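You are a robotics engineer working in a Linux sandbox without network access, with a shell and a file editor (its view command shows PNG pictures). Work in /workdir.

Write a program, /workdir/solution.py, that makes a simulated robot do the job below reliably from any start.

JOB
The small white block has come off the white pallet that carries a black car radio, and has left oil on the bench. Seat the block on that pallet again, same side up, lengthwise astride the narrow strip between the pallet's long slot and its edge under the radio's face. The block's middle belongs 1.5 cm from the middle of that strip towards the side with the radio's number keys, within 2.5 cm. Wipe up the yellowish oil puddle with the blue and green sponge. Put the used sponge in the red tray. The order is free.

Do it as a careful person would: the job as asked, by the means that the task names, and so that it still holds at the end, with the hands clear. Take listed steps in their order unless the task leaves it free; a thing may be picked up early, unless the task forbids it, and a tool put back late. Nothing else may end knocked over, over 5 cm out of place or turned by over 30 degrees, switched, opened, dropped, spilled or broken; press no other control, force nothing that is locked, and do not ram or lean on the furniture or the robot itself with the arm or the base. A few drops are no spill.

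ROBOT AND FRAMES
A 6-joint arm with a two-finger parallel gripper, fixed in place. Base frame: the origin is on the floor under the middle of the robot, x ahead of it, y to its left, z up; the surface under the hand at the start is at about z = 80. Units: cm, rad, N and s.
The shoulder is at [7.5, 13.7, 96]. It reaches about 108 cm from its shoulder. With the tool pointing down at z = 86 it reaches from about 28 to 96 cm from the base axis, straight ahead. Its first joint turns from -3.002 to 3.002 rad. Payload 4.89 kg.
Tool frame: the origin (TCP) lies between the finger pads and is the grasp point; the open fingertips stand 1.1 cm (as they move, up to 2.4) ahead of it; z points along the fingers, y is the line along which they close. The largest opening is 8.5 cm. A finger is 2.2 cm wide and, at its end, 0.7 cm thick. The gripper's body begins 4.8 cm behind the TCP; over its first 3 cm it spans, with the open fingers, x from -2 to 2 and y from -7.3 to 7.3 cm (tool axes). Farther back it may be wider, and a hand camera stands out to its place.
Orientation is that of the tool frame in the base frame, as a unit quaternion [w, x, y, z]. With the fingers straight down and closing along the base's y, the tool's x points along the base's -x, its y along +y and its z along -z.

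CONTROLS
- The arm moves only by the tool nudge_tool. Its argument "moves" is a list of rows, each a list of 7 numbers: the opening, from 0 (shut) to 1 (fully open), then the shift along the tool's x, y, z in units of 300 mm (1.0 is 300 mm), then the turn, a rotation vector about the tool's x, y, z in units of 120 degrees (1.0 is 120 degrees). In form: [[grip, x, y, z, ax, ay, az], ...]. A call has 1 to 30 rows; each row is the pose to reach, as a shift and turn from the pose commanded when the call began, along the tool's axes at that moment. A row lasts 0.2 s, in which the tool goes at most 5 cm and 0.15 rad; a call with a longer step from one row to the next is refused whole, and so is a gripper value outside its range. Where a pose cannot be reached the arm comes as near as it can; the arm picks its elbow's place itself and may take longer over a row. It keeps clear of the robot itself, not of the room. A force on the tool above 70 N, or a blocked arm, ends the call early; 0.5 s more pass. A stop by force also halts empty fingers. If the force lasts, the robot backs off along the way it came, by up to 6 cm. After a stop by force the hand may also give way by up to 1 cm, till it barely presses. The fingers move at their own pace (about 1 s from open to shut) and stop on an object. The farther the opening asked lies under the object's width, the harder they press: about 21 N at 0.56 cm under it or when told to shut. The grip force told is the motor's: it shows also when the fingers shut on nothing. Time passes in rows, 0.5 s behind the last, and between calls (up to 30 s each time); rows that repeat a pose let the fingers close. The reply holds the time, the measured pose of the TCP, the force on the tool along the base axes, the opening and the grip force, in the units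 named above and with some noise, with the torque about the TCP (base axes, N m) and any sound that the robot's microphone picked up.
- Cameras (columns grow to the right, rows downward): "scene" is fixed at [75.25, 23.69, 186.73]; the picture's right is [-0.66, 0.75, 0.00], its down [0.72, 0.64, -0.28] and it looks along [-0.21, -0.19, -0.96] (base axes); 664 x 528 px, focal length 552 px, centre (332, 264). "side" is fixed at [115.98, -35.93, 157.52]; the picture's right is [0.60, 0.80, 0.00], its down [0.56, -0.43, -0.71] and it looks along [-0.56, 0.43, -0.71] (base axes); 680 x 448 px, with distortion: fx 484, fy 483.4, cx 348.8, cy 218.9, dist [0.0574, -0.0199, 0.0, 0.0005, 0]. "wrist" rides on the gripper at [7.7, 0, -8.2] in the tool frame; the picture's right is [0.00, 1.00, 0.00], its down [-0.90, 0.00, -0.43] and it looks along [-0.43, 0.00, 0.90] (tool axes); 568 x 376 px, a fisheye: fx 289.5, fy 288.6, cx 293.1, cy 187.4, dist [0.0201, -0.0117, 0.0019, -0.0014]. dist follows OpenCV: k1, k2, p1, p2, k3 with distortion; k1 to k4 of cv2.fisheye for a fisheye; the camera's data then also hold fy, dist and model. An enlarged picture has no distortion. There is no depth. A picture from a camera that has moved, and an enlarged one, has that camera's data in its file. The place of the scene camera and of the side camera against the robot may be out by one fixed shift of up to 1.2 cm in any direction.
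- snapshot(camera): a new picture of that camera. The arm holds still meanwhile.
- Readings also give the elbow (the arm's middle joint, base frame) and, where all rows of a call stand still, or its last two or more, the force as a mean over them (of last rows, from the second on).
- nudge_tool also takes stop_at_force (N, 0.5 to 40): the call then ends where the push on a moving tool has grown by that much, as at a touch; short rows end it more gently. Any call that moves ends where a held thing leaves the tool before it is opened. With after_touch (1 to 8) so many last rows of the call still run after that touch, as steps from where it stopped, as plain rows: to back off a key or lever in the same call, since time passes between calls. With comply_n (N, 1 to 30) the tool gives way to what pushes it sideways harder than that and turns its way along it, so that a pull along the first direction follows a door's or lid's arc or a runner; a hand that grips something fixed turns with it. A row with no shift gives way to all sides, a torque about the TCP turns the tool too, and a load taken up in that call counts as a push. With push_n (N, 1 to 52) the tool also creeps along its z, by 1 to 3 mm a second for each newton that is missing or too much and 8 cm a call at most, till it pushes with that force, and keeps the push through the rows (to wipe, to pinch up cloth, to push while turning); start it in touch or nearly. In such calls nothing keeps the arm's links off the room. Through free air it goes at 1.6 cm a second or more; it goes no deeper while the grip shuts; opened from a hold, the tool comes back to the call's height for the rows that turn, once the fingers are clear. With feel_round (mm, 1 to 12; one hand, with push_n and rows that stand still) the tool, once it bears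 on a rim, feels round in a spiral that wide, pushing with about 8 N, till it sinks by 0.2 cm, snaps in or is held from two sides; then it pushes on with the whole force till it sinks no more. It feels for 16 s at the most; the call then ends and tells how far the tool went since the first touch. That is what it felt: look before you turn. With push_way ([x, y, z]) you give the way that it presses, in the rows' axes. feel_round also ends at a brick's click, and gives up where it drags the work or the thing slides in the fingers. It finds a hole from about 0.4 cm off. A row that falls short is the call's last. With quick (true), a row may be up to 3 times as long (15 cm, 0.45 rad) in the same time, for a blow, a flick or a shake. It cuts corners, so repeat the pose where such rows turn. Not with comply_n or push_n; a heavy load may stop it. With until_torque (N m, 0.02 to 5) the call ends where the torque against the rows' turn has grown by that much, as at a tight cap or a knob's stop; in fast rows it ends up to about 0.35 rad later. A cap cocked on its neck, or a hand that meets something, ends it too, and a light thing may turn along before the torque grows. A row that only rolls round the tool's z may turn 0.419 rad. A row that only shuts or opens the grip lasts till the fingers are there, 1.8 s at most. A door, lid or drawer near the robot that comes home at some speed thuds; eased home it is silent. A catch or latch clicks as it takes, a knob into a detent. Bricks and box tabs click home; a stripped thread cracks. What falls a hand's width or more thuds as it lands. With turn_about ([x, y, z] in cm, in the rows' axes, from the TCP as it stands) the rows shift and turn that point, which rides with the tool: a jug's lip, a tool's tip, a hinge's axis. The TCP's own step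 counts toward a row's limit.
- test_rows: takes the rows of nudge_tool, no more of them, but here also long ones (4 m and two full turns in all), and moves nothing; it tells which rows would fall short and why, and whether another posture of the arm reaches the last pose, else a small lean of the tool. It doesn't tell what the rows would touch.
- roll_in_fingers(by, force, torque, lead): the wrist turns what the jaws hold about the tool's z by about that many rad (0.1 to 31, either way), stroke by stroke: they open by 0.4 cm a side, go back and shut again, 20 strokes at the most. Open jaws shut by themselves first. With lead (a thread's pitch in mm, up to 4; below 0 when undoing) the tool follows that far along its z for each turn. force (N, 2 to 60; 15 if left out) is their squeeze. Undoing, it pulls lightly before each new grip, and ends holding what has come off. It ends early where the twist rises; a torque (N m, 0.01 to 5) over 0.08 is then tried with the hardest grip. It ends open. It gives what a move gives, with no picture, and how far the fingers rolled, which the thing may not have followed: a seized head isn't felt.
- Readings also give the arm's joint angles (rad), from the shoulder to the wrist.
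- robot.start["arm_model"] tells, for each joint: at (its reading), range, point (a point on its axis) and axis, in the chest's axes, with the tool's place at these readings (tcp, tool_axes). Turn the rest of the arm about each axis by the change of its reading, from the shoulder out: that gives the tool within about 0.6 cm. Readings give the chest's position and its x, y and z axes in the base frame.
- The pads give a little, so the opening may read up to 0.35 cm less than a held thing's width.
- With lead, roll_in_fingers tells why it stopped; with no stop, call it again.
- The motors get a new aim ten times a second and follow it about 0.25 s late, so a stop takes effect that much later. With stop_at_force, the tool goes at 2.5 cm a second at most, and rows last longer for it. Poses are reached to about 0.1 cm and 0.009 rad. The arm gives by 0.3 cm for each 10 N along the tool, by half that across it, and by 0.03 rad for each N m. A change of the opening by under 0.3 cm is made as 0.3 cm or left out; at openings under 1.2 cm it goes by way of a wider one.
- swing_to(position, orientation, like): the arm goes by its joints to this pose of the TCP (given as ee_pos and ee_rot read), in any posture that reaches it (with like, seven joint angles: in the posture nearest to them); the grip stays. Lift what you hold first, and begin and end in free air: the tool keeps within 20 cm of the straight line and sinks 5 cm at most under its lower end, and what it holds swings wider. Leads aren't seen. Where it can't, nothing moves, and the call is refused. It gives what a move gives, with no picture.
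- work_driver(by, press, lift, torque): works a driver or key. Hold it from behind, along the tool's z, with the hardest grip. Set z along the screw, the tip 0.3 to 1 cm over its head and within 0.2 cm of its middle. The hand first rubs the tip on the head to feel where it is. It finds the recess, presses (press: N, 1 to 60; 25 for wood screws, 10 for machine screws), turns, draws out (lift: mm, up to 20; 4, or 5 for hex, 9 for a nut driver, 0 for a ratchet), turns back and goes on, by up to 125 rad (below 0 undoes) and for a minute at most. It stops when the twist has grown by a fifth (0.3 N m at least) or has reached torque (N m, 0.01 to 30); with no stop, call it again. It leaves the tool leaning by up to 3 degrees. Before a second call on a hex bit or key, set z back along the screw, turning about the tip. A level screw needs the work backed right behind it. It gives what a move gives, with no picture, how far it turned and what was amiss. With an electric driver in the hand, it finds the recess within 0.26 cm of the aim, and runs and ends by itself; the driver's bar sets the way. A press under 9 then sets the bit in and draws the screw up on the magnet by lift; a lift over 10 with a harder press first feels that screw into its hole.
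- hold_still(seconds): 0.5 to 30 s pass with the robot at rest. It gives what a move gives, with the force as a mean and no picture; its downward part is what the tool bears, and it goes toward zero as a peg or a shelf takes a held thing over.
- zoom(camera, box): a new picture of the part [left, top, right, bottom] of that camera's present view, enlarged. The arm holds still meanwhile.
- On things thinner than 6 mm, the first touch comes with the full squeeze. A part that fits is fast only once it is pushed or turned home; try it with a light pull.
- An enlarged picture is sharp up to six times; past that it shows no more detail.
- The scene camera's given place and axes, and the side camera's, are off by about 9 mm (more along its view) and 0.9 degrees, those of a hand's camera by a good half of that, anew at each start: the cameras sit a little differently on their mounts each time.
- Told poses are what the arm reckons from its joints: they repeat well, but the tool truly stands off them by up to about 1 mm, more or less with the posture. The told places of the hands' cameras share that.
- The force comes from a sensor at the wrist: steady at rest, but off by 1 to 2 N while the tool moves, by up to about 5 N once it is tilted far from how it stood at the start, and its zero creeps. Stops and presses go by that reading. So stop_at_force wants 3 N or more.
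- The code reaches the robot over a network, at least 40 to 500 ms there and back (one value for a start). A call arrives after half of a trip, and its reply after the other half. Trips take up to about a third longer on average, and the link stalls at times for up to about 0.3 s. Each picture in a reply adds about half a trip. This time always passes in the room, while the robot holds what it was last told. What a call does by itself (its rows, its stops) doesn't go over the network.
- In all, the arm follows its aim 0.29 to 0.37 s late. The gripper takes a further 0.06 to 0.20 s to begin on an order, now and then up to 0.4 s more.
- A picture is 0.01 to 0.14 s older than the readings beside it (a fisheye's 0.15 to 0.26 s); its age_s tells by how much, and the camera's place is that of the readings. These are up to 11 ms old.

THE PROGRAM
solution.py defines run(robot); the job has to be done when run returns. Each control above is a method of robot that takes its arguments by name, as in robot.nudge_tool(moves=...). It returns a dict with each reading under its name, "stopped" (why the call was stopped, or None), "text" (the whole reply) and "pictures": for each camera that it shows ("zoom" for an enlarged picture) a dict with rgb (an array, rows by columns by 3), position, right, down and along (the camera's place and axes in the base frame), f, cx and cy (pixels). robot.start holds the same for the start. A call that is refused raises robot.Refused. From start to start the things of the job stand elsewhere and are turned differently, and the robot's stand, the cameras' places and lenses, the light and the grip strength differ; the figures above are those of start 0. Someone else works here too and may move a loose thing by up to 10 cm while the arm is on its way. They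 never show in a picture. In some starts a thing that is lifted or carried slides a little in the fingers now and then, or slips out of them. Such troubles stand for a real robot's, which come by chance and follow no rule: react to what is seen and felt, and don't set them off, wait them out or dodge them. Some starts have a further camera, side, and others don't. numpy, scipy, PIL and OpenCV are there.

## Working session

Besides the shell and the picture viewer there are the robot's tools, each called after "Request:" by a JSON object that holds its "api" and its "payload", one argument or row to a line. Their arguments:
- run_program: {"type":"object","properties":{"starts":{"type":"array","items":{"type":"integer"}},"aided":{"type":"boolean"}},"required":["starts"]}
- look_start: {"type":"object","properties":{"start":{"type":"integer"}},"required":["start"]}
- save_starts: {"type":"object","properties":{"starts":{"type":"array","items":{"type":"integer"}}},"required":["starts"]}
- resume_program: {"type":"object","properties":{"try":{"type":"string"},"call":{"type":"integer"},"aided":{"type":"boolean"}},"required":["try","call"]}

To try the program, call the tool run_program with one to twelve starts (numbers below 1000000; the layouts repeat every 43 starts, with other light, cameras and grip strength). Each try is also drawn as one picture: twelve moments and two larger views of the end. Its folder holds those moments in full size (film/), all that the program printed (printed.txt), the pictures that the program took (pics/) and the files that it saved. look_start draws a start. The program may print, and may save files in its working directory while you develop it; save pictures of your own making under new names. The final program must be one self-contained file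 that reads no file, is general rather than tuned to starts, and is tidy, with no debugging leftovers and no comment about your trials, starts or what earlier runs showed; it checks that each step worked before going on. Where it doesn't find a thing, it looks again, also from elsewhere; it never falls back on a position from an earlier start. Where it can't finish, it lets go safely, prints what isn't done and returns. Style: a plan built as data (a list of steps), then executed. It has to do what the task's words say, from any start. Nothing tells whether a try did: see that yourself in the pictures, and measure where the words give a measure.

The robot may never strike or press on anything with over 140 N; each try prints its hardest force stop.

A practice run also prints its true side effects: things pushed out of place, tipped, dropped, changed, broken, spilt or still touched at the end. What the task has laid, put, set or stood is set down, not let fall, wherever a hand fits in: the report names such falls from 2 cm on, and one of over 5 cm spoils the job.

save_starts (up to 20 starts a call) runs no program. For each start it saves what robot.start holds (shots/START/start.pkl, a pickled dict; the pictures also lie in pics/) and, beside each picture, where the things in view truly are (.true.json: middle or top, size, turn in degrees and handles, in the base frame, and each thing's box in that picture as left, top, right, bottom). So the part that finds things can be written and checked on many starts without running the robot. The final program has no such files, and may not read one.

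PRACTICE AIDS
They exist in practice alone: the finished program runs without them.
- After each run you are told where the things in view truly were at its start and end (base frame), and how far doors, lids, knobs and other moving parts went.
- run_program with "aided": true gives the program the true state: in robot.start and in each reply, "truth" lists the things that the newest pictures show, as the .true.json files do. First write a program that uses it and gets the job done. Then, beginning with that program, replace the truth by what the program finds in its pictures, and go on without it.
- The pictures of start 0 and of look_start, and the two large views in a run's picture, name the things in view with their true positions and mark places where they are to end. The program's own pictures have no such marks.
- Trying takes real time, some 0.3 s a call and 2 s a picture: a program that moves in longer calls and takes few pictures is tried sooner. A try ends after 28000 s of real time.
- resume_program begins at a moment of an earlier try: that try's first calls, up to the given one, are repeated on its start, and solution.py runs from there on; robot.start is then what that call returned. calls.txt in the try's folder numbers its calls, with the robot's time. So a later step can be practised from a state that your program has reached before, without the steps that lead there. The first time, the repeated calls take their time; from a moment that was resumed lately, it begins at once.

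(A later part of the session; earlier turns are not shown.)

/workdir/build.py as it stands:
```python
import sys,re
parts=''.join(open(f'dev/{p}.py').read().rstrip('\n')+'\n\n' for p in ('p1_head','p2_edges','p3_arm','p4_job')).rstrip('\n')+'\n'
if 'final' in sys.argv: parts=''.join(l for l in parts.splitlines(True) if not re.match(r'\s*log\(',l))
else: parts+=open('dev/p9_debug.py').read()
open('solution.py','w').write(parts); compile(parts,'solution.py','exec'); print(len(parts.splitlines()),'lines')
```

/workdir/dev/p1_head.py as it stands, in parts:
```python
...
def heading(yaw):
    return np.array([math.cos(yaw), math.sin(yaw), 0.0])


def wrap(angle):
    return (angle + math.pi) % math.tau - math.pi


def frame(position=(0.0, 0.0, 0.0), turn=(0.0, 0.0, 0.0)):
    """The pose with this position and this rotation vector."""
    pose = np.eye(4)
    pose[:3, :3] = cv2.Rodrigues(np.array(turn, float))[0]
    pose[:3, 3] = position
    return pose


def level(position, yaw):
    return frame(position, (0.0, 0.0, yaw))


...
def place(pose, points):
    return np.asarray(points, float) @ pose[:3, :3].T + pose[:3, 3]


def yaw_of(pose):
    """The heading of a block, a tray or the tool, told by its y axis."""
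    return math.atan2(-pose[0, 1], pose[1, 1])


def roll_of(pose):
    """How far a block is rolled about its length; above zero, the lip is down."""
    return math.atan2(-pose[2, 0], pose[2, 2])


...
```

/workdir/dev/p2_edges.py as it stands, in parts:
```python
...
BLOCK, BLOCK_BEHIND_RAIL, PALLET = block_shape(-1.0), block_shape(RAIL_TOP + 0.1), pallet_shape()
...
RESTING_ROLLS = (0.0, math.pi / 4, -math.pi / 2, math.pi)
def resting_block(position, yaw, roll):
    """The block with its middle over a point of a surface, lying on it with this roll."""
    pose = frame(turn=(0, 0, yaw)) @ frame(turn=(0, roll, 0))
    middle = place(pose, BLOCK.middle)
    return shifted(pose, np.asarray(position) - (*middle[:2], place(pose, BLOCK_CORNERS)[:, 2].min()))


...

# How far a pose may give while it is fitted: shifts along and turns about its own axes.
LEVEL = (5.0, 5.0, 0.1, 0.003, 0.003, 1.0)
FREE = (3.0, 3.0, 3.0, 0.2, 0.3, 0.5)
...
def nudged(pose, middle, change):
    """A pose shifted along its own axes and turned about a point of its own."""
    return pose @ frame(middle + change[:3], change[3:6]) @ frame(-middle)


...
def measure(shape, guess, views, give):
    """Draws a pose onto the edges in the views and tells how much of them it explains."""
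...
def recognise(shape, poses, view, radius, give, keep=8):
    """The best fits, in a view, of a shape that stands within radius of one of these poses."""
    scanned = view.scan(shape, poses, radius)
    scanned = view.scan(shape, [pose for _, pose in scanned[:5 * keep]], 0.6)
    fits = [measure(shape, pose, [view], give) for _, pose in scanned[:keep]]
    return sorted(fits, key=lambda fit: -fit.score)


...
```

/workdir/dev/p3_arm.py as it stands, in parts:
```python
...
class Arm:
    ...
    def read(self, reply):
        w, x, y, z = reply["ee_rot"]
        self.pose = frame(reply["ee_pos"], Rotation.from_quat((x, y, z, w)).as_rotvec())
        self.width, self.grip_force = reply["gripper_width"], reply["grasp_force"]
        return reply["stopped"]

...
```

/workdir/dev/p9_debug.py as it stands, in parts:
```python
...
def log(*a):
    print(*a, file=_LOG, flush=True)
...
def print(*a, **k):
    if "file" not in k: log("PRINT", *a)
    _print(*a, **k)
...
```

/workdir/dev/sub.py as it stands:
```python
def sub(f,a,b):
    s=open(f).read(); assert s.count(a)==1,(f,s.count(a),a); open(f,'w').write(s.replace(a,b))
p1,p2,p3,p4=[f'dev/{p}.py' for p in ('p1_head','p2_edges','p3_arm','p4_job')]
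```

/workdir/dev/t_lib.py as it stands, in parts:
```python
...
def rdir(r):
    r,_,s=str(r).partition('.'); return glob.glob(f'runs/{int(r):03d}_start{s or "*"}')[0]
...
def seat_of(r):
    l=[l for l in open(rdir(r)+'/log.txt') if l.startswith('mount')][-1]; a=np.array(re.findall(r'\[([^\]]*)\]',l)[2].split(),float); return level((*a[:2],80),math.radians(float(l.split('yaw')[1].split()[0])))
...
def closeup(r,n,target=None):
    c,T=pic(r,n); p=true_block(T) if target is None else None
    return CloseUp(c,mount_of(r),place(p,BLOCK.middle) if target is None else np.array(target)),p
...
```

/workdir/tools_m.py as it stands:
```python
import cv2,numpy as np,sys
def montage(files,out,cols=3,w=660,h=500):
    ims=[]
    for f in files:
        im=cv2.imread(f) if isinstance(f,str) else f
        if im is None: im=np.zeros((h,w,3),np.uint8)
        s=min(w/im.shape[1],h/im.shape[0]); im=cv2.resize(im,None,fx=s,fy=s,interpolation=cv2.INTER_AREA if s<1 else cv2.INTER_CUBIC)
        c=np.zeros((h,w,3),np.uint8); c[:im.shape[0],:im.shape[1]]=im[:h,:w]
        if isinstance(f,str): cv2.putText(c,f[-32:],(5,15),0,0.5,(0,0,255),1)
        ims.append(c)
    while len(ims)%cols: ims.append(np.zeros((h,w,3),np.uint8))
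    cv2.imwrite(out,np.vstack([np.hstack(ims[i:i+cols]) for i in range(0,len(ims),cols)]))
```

View /workdir/tmp/a.png

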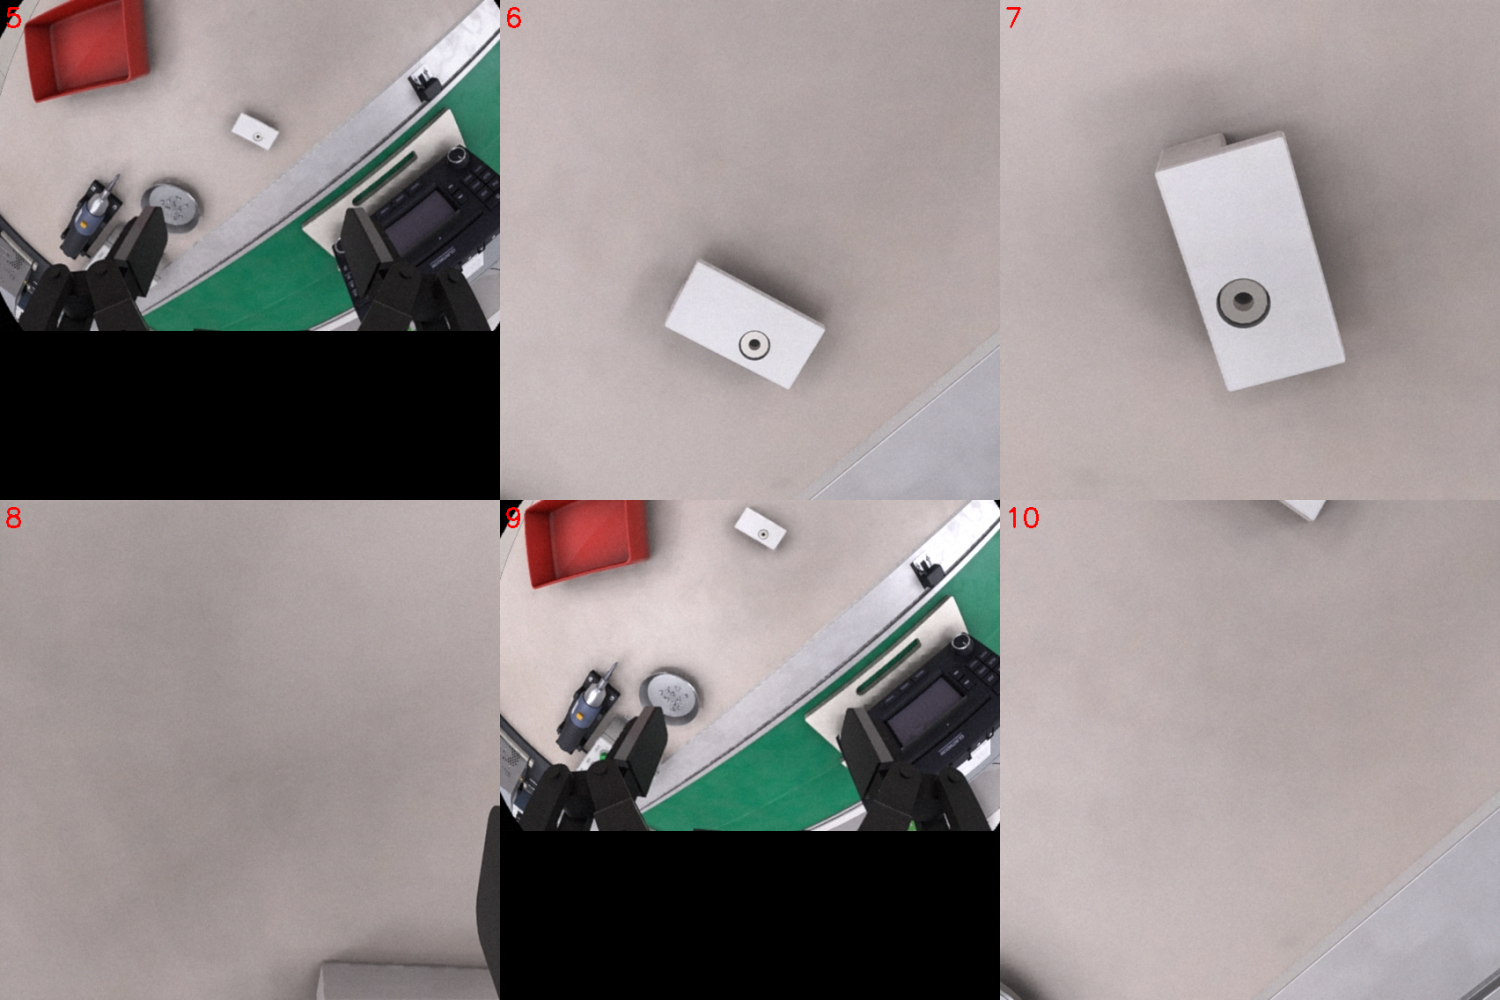

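```bash
cd /workdir && cp -r dev dev_bak1 && python3 - <<'E'
exec(open('dev/sub.py').read())
sub(p2,'''# How far a pose may give while it is fitted: shifts along and turns about its own axes.
LEVEL = (5.0, 5.0, 0.1, 0.003, 0.003, 1.0)''','''# How far a pose may give while it is fitted: shifts along and turns about x, y and the vertical.
LEVEL = (5.0, 5.0, 0.1, 0.003, 0.003, 1.0)
RESTING = (3.0, 3.0, 0.3, 0.006, 0.006, 0.5)''')
sub(p2,'''    """A pose shifted along its own axes and turned about a point of its own."""
    return pose @ frame(middle + change[:3], change[3:6]) @ frame(-middle)
''','''    """A pose shifted and turned about a point of its own, in level axes of its own heading."""
    axes = level(place(pose, middle), yaw_of(pose))
    return axes @ frame(change[:3], change[3:6]) @ np.linalg.inv(axes) @ pose
''')
E
python3 build.py; cat dev/t_blk.py; grep -n "first look\|two looks\|seated?\|PIC" runs/007_start1/log.txt | cut -c1-170 | sed 's/np.float64//g' | head -70
```

```text
1498 lines
exec(open('dev/t_lib.py').read())
seat=seat_of(7)
for a in (6,10,15,20,25,30,35,40,45,50,55):
    (v1,p),(v2,_)=closeup(7,a),closeup(7,a+1); pos=place(p,BLOCK.middle); foot=np.array([*pos[:2],80]); S=BLOCK if a<12 else BLOCK_BEHIND_RAIL
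    poses=[resting_block(foot, yaw, roll) for roll in RESTING_ROLLS for yaw in np.arange(0, math.tau, 0.1)]
    fits=recognise(S,poses,v1,5,FREE)+recognise(S,poses,v2,2,FREE)
    fits=sorted((measure(S,f.pose,[v1,v2],FREE) for f in fits),key=lambda f:-f.score)
    print(a,[(round(float(f.score),1),round(math.degrees(roll_of(f.pose)))) for f in fits[:6]],round(fits[0].share,2),'\n   ',describe_block(fits[0].pose),'|',describe_block(p), np.round(place(np.linalg.inv(seat),fits[0].pose[:3,3]),2))
for n in (13,18,23,28,33,38,43,48,53):
    v,p=closeup(7,n)
    poses=[nudged(p,BLOCK.middle,np.array([0,0,-s,0,r,0])) for s,r in product((0,.4,.8),(-.3,-.15,0,.15,.3))]
    f=recognise(BLOCK,poses,v,1.2,HELD)[0]; print(n,round(f.share,2),describe_block(f.pose),'|',describe_block(p))
5:PIC 1 call 3 zoom {'camera': 'wrist', 'box': [178, 14, 406, 241]} [('small wh', [95.4, 1.5, 80.9], 24.0, 0), ('sponge', [45.3, 14.3, 81.6], None, None), ('reject t', [8
10:PIC 2 call 6 zoom {'camera': 'wrist', 'box': [163, 30, 420, 287]} [('small wh', [95.4, 1.5, 80.9], 24.0, 0), ('sponge', [45.3, 14.3, 81.6], None, None), ('reject t', [
15:PIC 3 call 9 zoom {'camera': 'wrist', 'box': [163, 32, 421, 289]} [('small wh', [95.4, 1.5, 80.9], 24.0, 0), ('sponge', [45.3, 14.3, 81.6], None, None), ('reject t', [
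20:PIC 4 call 12 zoom {'camera': 'wrist', 'box': [161, 31, 419, 289]} [('small wh', [95.4, 1.5, 80.9], 24.0, 0), ('sponge', [45.3, 14.3, 81.6], None, None), ('reject t', 
27:PIC 5 call 15 snapshot {'camera': 'wrist'} [('small wh', [95.4, 1.5, 80.9], 24.0, 0), ('sponge', [45.3, 14.3, 81.6], None, None), ('reject t', [86.6, -28.4, 82.7], -17
28:PIC 6 call 17 zoom {'camera': 'wrist', 'box': [218, 66, 371, 220]} [('small wh', [95.4, 1.5, 80.9], 24.0, 0), ('sponge', [45.3, 14.3, 81.6], None, None), ('reject t', 
29:first look [94.8  1.8 81. ] [((14.0), (0.96)), ((14.0), (0.95)), ((13.7), (0.95))]
33:PIC 7 call 20 zoom {'camera': 'wrist', 'box': [228, 111, 361, 245]} [('small wh', [95.4, 1.5, 80.9], 24.0, 0), ('sponge', [45.3, 14.3, 81.6], None, None), ('reject t',
34:two looks [((15.0), (0.98)), ((14.9), (0.98)), ((14.9), (0.98))] [95.39  1.58 80.77] yaw 24.1 roll 0.1 pitc
35:seated? -12.46 -9.03 -0.13 1.21
41:PIC 8 call 25 zoom {'camera': 'wrist', 'box': [219, 156, 373, 311]} [('small wh', [95.4, 1.5, 80.9], 24.0, 0), ('sponge', [45.3, 14.3, 81.6], None, None), ('reject t',
59:PIC 9 call 39 snapshot {'camera': 'wrist'} [('small wh', [79.6, 1.3, 80.9], -45.0, 0), ('sponge', [45.3, 14.3, 81.6], None, None), ('reject t', [86.6, -28.4, 82.7], -1
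60:PIC 10 call 41 zoom {'camera': 'wrist', 'box': [218, 68, 371, 220]} [('small wh', [79.6, 1.3, 80.9], -45.0, 0), ('sponge', [45.3, 14.3, 81.6], None, None), ('reject t'
61:first look [79.6  1.4 80.8] [((14.3), (0.95)), ((14.3), (0.95)), ((14.3), (0.95))]
65:PIC 11 call 44 zoom {'camera': 'wrist', 'box': [229, 110, 363, 243]} [('small wh', [79.6, 1.3, 80.9], -45.0, 0), ('sponge', [45.3, 14.3, 81.6], None, None), ('reject t
66:two looks [((13.9), (0.97)), ((13.9), (0.97)), ((13.9), (0.97))] [79.56  1.43 80.7 ] yaw -45.5 roll -1.1 pi
67:seated? -23.81 1.99 -0.2 0.027
73:PIC 12 call 49 zoom {'camera': 'wrist', 'box': [222, 150, 371, 300]} [('small wh', [79.6, 1.3, 80.9], -45.0, 0), ('sponge', [45.3, 14.3, 81.6], None, None), ('reject t
84:PIC 13 call 57 zoom {'camera': 'wrist', 'box': [204, 183, 392, 371]} [('small wh', [94.8, 13.5, 82.5], -45.0, 1), ('sponge', [45.3, 14.3, 81.6], None, None), ('reject 
99:PIC 14 call 68 snapshot {'camera': 'wrist'} [('small wh', [97.9, 16.5, 81.1], -45.0, 10), ('sponge', [45.3, 14.3, 81.6], None, None), ('reject t', [86.6, -28.4, 82.7],
100:PIC 15 call 70 zoom {'camera': 'wrist', 'box': [217, 67, 371, 221]} [('small wh', [97.9, 16.5, 81.1], -45.0, 10), ('sponge', [45.3, 14.3, 81.6], None, None), ('reject
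101:first look [97.8 16.6 81.2] [((12.4), (0.9)), ((12.4), (0.9)), ((12.1), (0.89))]
105:PIC 16 call 73 zoom {'camera': 'wrist', 'box': [229, 110, 362, 244]} [('small wh', [97.9, 16.5, 81.1], -45.0, 10), ('sponge', [45.3, 14.3, 81.6], None, None), ('rejec
106:two looks [((12.9), (0.91)), ((12.5), (0.92)), ((12.4), (0.92))] [97.88 16.64 81.01] yaw -48.2 roll 6.9 pi
107:seated? -0.22 -0.17 0.12 0.17
113:PIC 17 call 78 zoom {'camera': 'wrist', 'box': [221, 150, 370, 298]} [('small wh', [97.9, 16.5, 81.1], -45.0, 10), ('sponge', [45.3, 14.3, 81.6], None, None), ('rejec
122:PIC 18 call 85 zoom {'camera': 'wrist', 'box': [205, 180, 390, 365]} [('small wh', [94.7, 13.6, 82.5], -43.0, 5), ('sponge', [45.3, 14.3, 81.6], None, None), ('reject
137:PIC 19 call 96 snapshot {'camera': 'wrist'} [('small wh', [97.7, 16.6, 81.1], -38.0, 10), ('sponge', [45.3, 14.3, 81.6], None, None), ('reject t', [86.6, -28.4, 82.7]
138:PIC 20 call 98 zoom {'camera': 'wrist', 'box': [216, 67, 372, 223]} [('small wh', [97.7, 16.6, 81.1], -38.0, 10), ('sponge', [45.3, 14.3, 81.6], None, None), ('reject
139:first look [97.6 16.4 81.6] [((13.2), (0.92)), ((11.8), (0.88)), ((9.8), (0.75))]
143:PIC 21 call 101 zoom {'camera': 'wrist', 'box': [229, 112, 362, 245]} [('small wh', [97.7, 16.6, 81.1], -38.0, 10), ('sponge', [45.3, 14.3, 81.6], None, None), ('reje
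144:two looks [((12.5), (0.91)), ((12.4), (0.92)), ((12.2), (0.91))] [97.63 16.67 81.13] yaw -38.0 roll 7.3 pi
145:seated? -0.38 0.13 0.24 0.182
151:PIC 22 call 106 zoom {'camera': 'wrist', 'box': [221, 149, 371, 298]} [('small wh', [97.7, 16.6, 81.1], -38.0, 10), ('sponge', [45.3, 14.3, 81.6], None, None), ('reje
160:PIC 23 call 113 zoom {'camera': 'wrist', 'box': [205, 181, 392, 368]} [('small wh', [94.7, 13.5, 82.4], -45.0, 3), ('sponge', [45.3, 14.3, 81.6], None, None), ('rejec
175:PIC 24 call 124 snapshot {'camera': 'wrist'} [('small wh', [97.9, 16.5, 80.9], -46.0, 0), ('sponge', [45.3, 14.3, 81.6], None, None), ('reject t', [86.6, -28.4, 82.7]
176:PIC 25 call 126 zoom {'camera': 'wrist', 'box': [217, 66, 371, 220]} [('small wh', [97.9, 16.5, 80.9], -46.0, 0), ('sponge', [45.3, 14.3, 81.6], None, None), ('reject
177:first look [97.9 16.7 81.1] [((13.8), (0.94)), ((13.5), (0.93)), ((12.5), (0.9))]
181:PIC 26 call 129 zoom {'camera': 'wrist', 'box': [229, 112, 362, 245]} [('small wh', [97.9, 16.5, 80.9], -46.0, 0), ('sponge', [45.3, 14.3, 81.6], None, None), ('rejec
182:two looks [((13.5), (0.93)), ((13.0), (0.94)), ((13.0), (0.94))] [97.88 16.65 80.94] yaw -48.3 roll -4.1 p
183:seated? -0.04 -0.15 0.05 0.122
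189:PIC 27 call 134 zoom {'camera': 'wrist', 'box': [222, 147, 370, 295]} [('small wh', [97.9, 16.5, 80.9], -46.0, 0), ('sponge', [45.3, 14.3, 81.6], None, None), ('rejec
198:PIC 28 call 141 zoom {'camera': 'wrist', 'box': [206, 178, 390, 362]} [('small wh', [94.8, 13.6, 82.5], -44.0, 3), ('sponge', [45.3, 14.3, 81.6], None, None), ('rejec
213:PIC 29 call 152 snapshot {'camera': 'wrist'} [('small wh', [97.8, 16.6, 81.1], -45.0, 10), ('sponge', [45.3, 14.3, 81.6], None, None), ('reject t', [86.6, -28.4, 82.7
214:PIC 30 call 154 zoom {'camera': 'wrist', 'box': [216, 66, 371, 220]} [('small wh', [97.8, 16.6, 81.1], -45.0, 10), ('sponge', [45.3, 14.3, 81.6], None, None), ('rejec
215:first look [97.8 16.8 81.1] [((12.7), (0.91)), ((12.7), (0.91)), ((9.6), (0.81))]
219:PIC 31 call 157 zoom {'camera': 'wrist', 'box': [228, 111, 361, 245]} [('small wh', [97.8, 16.6, 81.1], -45.0, 10), ('sponge', [45.3, 14.3, 81.6], None, None), ('reje
220:two looks [((12.6), (0.93)), ((12.6), (0.9)), ((12.6), (0.93))] [97.74 16.67 81.11] yaw -44.5 roll 7.3 pit
221:seated? -0.3 0.04 0.22 0.129
227:PIC 32 call 162 zoom {'camera': 'wrist', 'box': [222, 149, 372, 299]} [('small wh', [97.8, 16.6, 81.1], -45.0, 10), ('sponge', [45.3, 14.3, 81.6], None, None), ('reje
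236:PIC 33 call 169 zoom {'camera': 'wrist', 'box': [203, 182, 390, 368]} [('small wh', [94.7, 13.6, 82.5], -45.0, 3), ('sponge', [45.3, 14.3, 81.6], None, None), ('rejec
251:PIC 34 call 180 snapshot {'camera': 'wrist'} [('small wh', [97.8, 16.6, 80.9], -45.0, 0), ('sponge', [45.3, 14.3, 81.6], None, None), ('reject t', [86.6, -28.4, 82.7]
252:PIC 35 call 182 zoom {'camera': 'wrist', 'box': [218, 65, 371, 218]} [('small wh', [97.8, 16.6, 80.9], -45.0, 0), ('sponge', [45.3, 14.3, 81.6], None, None), ('reject
253:first look [97.8 16.7 80.8] [((13.5), (0.93)), ((13.3), (0.93)), ((12.7), (0.91))]
257:PIC 36 call 185 zoom {'camera': 'wrist', 'box': [228, 111, 362, 245]} [('small wh', [97.8, 16.6, 80.9], -45.0, 0), ('sponge', [45.3, 14.3, 81.6], None, None), ('rejec
258:two looks [((13.1), (0.92)), ((12.8), (0.94)), ((12.4), (0.92))] [97.9  16.78 80.78] yaw -48.1 roll -5.5 p
259:seated? 0.08 -0.08 -0.11 0.137
265:PIC 37 call 190 zoom {'camera': 'wrist', 'box': [224, 147, 369, 292]} [('small wh', [97.8, 16.6, 80.9], -45.0, 0), ('sponge', [45.3, 14.3, 81.6], None, None), ('rejec
274:PIC 38 call 197 zoom {'camera': 'wrist', 'box': [203, 178, 386, 362]} [('small wh', [94.6, 13.6, 82.6], -44.0, 7), ('sponge', [45.3, 14.3, 81.6], None, None), ('rejec
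289:PIC 39 call 208 snapshot {'camera': 'wrist'} [('small wh', [97.6, 16.5, 81.1], -35.0, 10), ('sponge', [45.3, 14.3, 81.6], None, None), ('reject t', [86.6, -28.4, 82.7
290:PIC 40 call 210 zoom {'camera': 'wrist', 'box': [217, 66, 372, 220]} [('small wh', [97.6, 16.5, 81.1], -35.0, 10), ('sponge', [45.3, 14.3, 81.6], None, None), ('rejec
291:first look [97.8 16.7 81.2] [((12.8), (0.91)), ((11.8), (0.88)), ((11.4), (0.86))]
295:PIC 41 call 213 zoom {'camera': 'wrist', 'box': [228, 111, 362, 245]} [('small wh', [97.6, 16.5, 81.1], -35.0, 10), ('sponge', [45.3, 14.3, 81.6], None, None), ('reje
296:two looks [((13.8), (0.94)), ((13.8), (0.94)), ((13.8), (0.94))] [97.51 16.57 81.19] yaw -35.0 roll 7.7 pi
297:seated? -0.55 0.14 0.3 0.228
303:PIC 42 call 218 zoom {'camera': 'wrist', 'box': [222, 150, 371, 299]} [('small wh', [97.6, 16.5, 81.1], -35.0, 10), ('sponge', [45.3, 14.3, 81.6], None, None), ('reje
312:PIC 43 call 225 zoom {'camera': 'wrist', 'box': [206, 180, 392, 367]} [('small wh', [94.7, 13.5, 82.5], -45.0, 3), ('sponge', [45.3, 14.3, 81.6], None, None), ('rejec
327:PIC 44 call 236 snapshot {'camera': 'wrist'} [('small wh', [97.9, 16.6, 80.9], -45.0, 0), ('sponge', [45.3, 14.3, 81.6], None, None), ('reject t', [86.6, -28.4, 82.7]
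328:PIC 45 call 238 zoom {'camera': 'wrist', 'box': [216, 66, 370, 219]} [('small wh', [97.9, 16.6, 80.9], -45.0, 0), ('sponge', [45.3, 14.3, 81.6], None, None), ('reject
329:first look [97.9 16.7 81. ] [((13.3), (0.93)), ((11.6), (0.87)), ((11.0), (0.85))]
```

```bash
cd /workdir && cat > dev/t_blk2.py <<'E'
exec(open('dev/t_lib.py').read())
def pairs(r):
    L=open(rdir(r)+'/log.txt').read().splitlines(); out=[]; z=[]
    for l in L:
        if l.startswith('PIC') and 'zoom' in l: z.append(int(l.split()[1]))
        if l.startswith('two looks') and float(re.findall(r'[\d.]+(?=\))',l)[1])>.8: out.append(z[-2:])
    return out
for r in sys.argv[1:]:
  seat=seat_of(r)
  for a,b in pairs(r):
    (v1,p),(v2,_)=closeup(r,a),closeup(r,b); pos=place(p,BLOCK.middle); foot=np.array([*pos[:2],80]); sx=place(np.linalg.inv(seat),pos)[0]; S=BLOCK if abs(sx)>1.2 else BLOCK_BEHIND_RAIL
    poses=[resting_block(foot, yaw, roll) for roll in RESTING_ROLLS for yaw in np.arange(0, math.tau, 0.1)]
    fits=recognise(S,poses,v1,5,RESTING)+recognise(S,poses,v2,2,RESTING)
    rest=sorted((measure(S,f.pose,[v1,v2],RESTING) for f in fits),key=lambda f:-f.score)
    free=sorted((measure(S,rest[0].pose@frame(turn=(0,t,0)),[v1,v2],FREE) for t in (0,.17,-.17)),key=lambda f:-f.score)
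    e=lambda f:'%.1f %.2f d%s yaw%.1f roll %.0f'%(f.score,f.share,np.round((place(f.pose,BLOCK.middle)-pos)@seat[:3,:3],2),math.degrees(wrap(yaw_of(f.pose)-yaw_of(p))),math.degrees(roll_of(f.pose)))
    print(r,a,'x%.0f tilt%.0f'%(sx,math.degrees(roll_of(p))),'| R',e(rest[0]),'| F',e(free[0]))
E
python3 dev/t_blk2.py 7 8.0 8.1 8.2
```

```text
7 6 x-13 tilt-0 | R 12.9 0.91 d[ 0.04  0.08 -0.12] yaw0.0 roll 0 | F 13.1 0.92 d[ 0.05  0.07 -0.13] yaw0.0 roll 0
7 10 x-24 tilt-0 | R 12.2 0.91 d[ 0.05  0.12 -0.18] yaw-0.2 roll -0 | F 12.6 0.92 d[ 0.06  0.12 -0.2 ] yaw-0.4 roll -1
7 15 x-0 tilt10 | R 4.0 0.84 d[ 9.   -0.17 -0.4 ] yaw0.3 roll 46 | F 4.3 0.86 d[7.93 0.56 0.72] yaw9.2 roll 46
7 20 x-0 tilt10 | R 2.3 0.66 d[ 6.01 -0.23  0.74] yaw173.3 roll -90 | F 3.1 0.70 d[ 5.9  -0.2   0.85] yaw168.7 roll -94
7 25 x-0 tilt-0 | R 9.5 0.92 d[ 0.04  0.12 -0.05] yaw0.3 roll -0 | F 9.3 0.91 d[ 0.04  0.12 -0.06] yaw0.3 roll -1
7 30 x-0 tilt10 | R 4.1 0.84 d[ 8.85  0.03 -0.3 ] yaw0.3 roll 46 | F 4.4 0.87 d[7.8  0.68 0.8 ] yaw1.5 roll 47
7 35 x-0 tilt-0 | R 8.7 0.89 d[ 0.03  0.09 -0.05] yaw-0.6 roll -0 | F 8.4 0.87 d[ 0.04  0.09 -0.05] yaw-0.5 roll -0
7 40 x-0 tilt10 | R 3.9 0.83 d[ 9.05  0.38 -0.32] yaw-9.7 roll 46 | F 4.3 0.85 d[7.41 1.11 1.42] yaw-1.7 roll 46
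7 45 x-0 tilt-0 | R 9.3 0.91 d[-0.06  0.12 -0.04] yaw-0.3 roll -0 | F 9.3 0.91 d[-0.06  0.12 -0.04] yaw-0.2 roll -0
7 50 x-0 tilt10 | R 4.0 0.84 d[ 8.88  1.25 -0.34] yaw-5.7 roll 46 | F 4.6 0.88 d[6.79 1.9  1.89] yaw-7.7 roll 47
7 55 x-0 tilt-0 | R 8.5 0.88 d[-0.02  0.14 -0.05] yaw-0.2 roll -0 | F 8.5 0.88 d[-0.02  0.15 -0.05] yaw-0.1 roll -0
8.0 6 x-15 tilt-0 | R 11.4 0.87 d[-0.15  0.02 -0.09] yaw-0.9 roll 0 | F 11.6 0.87 d[-0.06 -0.1  -0.14] yaw-0.6 roll 10
8.0 51 x-22 tilt-0 | R 11.7 0.91 d[-0.14  0.   -0.17] yaw-0.8 roll -0 | F 12.8 0.92 d[-0.1  -0.02 -0.24] yaw-0.8 roll 2
8.0 56 x0 tilt-0 | R 8.6 0.88 d[-0.09 -0.01 -0.13] yaw-0.6 roll -0 | F 8.6 0.88 d[-0.08 -0.02 -0.13] yaw-0.7 roll -0
8.1 6 x-13 tilt-0 | R 12.7 0.90 d[-0.01  0.11 -0.07] yaw-0.1 roll 0 | F 12.4 0.89 d[ 0.01  0.1  -0.08] yaw0.1 roll -0
8.1 11 x-15 tilt-0 | R 13.6 0.93 d[ 0.04  0.08 -0.16] yaw-0.1 roll 0 | F 13.9 0.94 d[ 0.06  0.07 -0.18] yaw-0.2 roll -0
8.1 16 x0 tilt-0 | R 8.1 0.86 d[-0.08  0.08 -0.01] yaw-0.3 roll -0 | F 8.2 0.86 d[-0.07  0.08 -0.  ] yaw-0.2 roll -0
8.2 6 x-15 tilt-0 | R 11.0 0.88 d[-0.08  0.11  0.08] yaw-0.1 roll 0 | F 12.0 0.88 d[-0.08  0.06  0.08] yaw-0.4 roll 4
8.2 11 x-19 tilt-0 | R 12.7 0.92 d[-0.03  0.1   0.1 ] yaw-0.4 roll -0 | F 12.5 0.92 d[-0.03  0.1   0.1 ] yaw-0.5 roll -0
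8.2 16 x0 tilt-0 | R 9.1 0.90 d[-0.11  0.16  0.07] yaw-0.4 roll -0 | F 8.8 0.89 d[-0.09  0.15  0.05] yaw-0.6 roll -1
```

```bash
cd /workdir && python3 - <<'E'
s=open('dev/t_blk2.py').read()
a=s.index("    fits=recognise"); b=s.index("    e=lambda")
s=s[:a]+'''    fits=recognise(S,poses,v1,5,FREE)+recognise(S,poses,v2,2,FREE)
    free=sorted((measure(S,f.pose,[v1,v2],FREE) for f in fits),key=lambda f:-f.score)
    q=free[0].pose; m=place(q,BLOCK.middle); roll=min(RESTING_ROLLS,key=lambda r:abs(wrap(r-roll_of(q))))
    rest=[measure(S,resting_block((*m[:2],80),yaw_of(q),roll),[v1,v2],RESTING)]
'''+s[b:]
open('dev/t_blk2.py','w').write(s)
E
python3 dev/t_blk2.py 7 8.0 8.1 8.2
```

```text
7 6 x-13 tilt-0 | R 12.9 0.91 d[ 0.04  0.08 -0.12] yaw0.0 roll 0 | F 13.1 0.92 d[ 0.05  0.07 -0.13] yaw0.0 roll 0
7 10 x-24 tilt-0 | R 12.2 0.91 d[ 0.05  0.13 -0.18] yaw-0.1 roll -0 | F 12.6 0.92 d[ 0.06  0.12 -0.2 ] yaw-0.5 roll -1
7 15 x-0 tilt10 | R 1.3 0.56 d[0.16 0.14 0.01] yaw1.7 roll 0 | F 8.8 0.89 d[ 0.02  0.13 -0.04] yaw-0.1 roll 9
7 20 x-0 tilt10 | R 2.0 0.59 d[0.12 0.1  0.03] yaw1.3 roll 0 | F 8.1 0.84 d[ 0.02  0.1  -0.08] yaw0.1 roll 9
7 25 x-0 tilt-0 | R 9.5 0.92 d[ 0.03  0.12 -0.05] yaw0.3 roll -0 | F 9.4 0.91 d[ 0.04  0.12 -0.06] yaw0.3 roll -1
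7 30 x-0 tilt10 | R 0.8 0.54 d[0.07 0.11 0.03] yaw3.6 roll 0 | F 9.3 0.91 d[-0.02  0.09 -0.03] yaw0.5 roll 9
7 35 x-0 tilt-0 | R 8.7 0.89 d[ 0.03  0.09 -0.05] yaw-0.6 roll -0 | F 8.4 0.87 d[ 0.04  0.09 -0.05] yaw-0.5 roll -0
7 40 x-0 tilt10 | R 2.9 0.62 d[0.14 0.11 0.1 ] yaw0.2 roll 0 | F 8.9 0.88 d[-0.01  0.11  0.04] yaw-0.2 roll 8
7 45 x-0 tilt-0 | R 9.3 0.91 d[-0.06  0.12 -0.04] yaw-0.3 roll -0 | F 9.3 0.91 d[-0.06  0.12 -0.05] yaw-0.2 roll -0
7 50 x-0 tilt10 | R 1.4 0.56 d[0.09 0.12 0.04] yaw2.3 roll 0 | F 9.2 0.89 d[-0.01  0.11  0.02] yaw0.1 roll 9
7 55 x-0 tilt-0 | R 8.5 0.88 d[-0.03  0.14 -0.05] yaw-0.2 roll -0 | F 8.5 0.88 d[-0.02  0.14 -0.05] yaw-0.1 roll -0
8.0 6 x-15 tilt-0 | R 11.4 0.87 d[-0.15  0.02 -0.08] yaw-0.9 roll 0 | F 11.2 0.86 d[-0.06 -0.1  -0.14] yaw-0.6 roll 10
8.0 51 x-22 tilt-0 | R 11.6 0.91 d[-0.14  0.   -0.17] yaw-0.8 roll -0 | F 11.7 0.90 d[-0.12  0.01 -0.21] yaw-0.8 roll 0
8.0 56 x0 tilt-0 | R 8.6 0.88 d[-0.09 -0.01 -0.13] yaw-0.6 roll -0 | F 8.6 0.88 d[-0.07 -0.02 -0.15] yaw-0.8 roll -1
8.1 6 x-13 tilt-0 | R 12.5 0.90 d[-0.    0.11 -0.07] yaw0.0 roll 0 | F 12.3 0.89 d[ 0.01  0.1  -0.09] yaw0.2 roll -1
8.1 11 x-15 tilt-0 | R 13.6 0.93 d[ 0.04  0.08 -0.16] yaw-0.0 roll 0 | F 13.9 0.94 d[ 0.06  0.08 -0.18] yaw-0.2 roll -0
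8.1 16 x0 tilt-0 | R 8.2 0.86 d[-0.08  0.08 -0.01] yaw-0.3 roll -0 | F 8.4 0.87 d[-0.07  0.08 -0.01] yaw-0.2 roll -0
8.2 6 x-15 tilt-0 | R 10.9 0.88 d[-0.08  0.11  0.08] yaw-0.0 roll 0 | F 12.1 0.89 d[ 0.01  0.05 -0.04] yaw0.0 roll 4
8.2 11 x-19 tilt-0 | R 12.7 0.93 d[-0.03  0.11  0.1 ] yaw-0.4 roll -0 | F 12.5 0.92 d[-0.03  0.1   0.1 ] yaw-0.5 roll -0
8.2 16 x0 tilt-0 | R 9.1 0.90 d[-0.11  0.16  0.07] yaw-0.4 roll -0 | F 8.8 0.89 d[-0.09  0.15  0.05] yaw-0.6 roll -1
```

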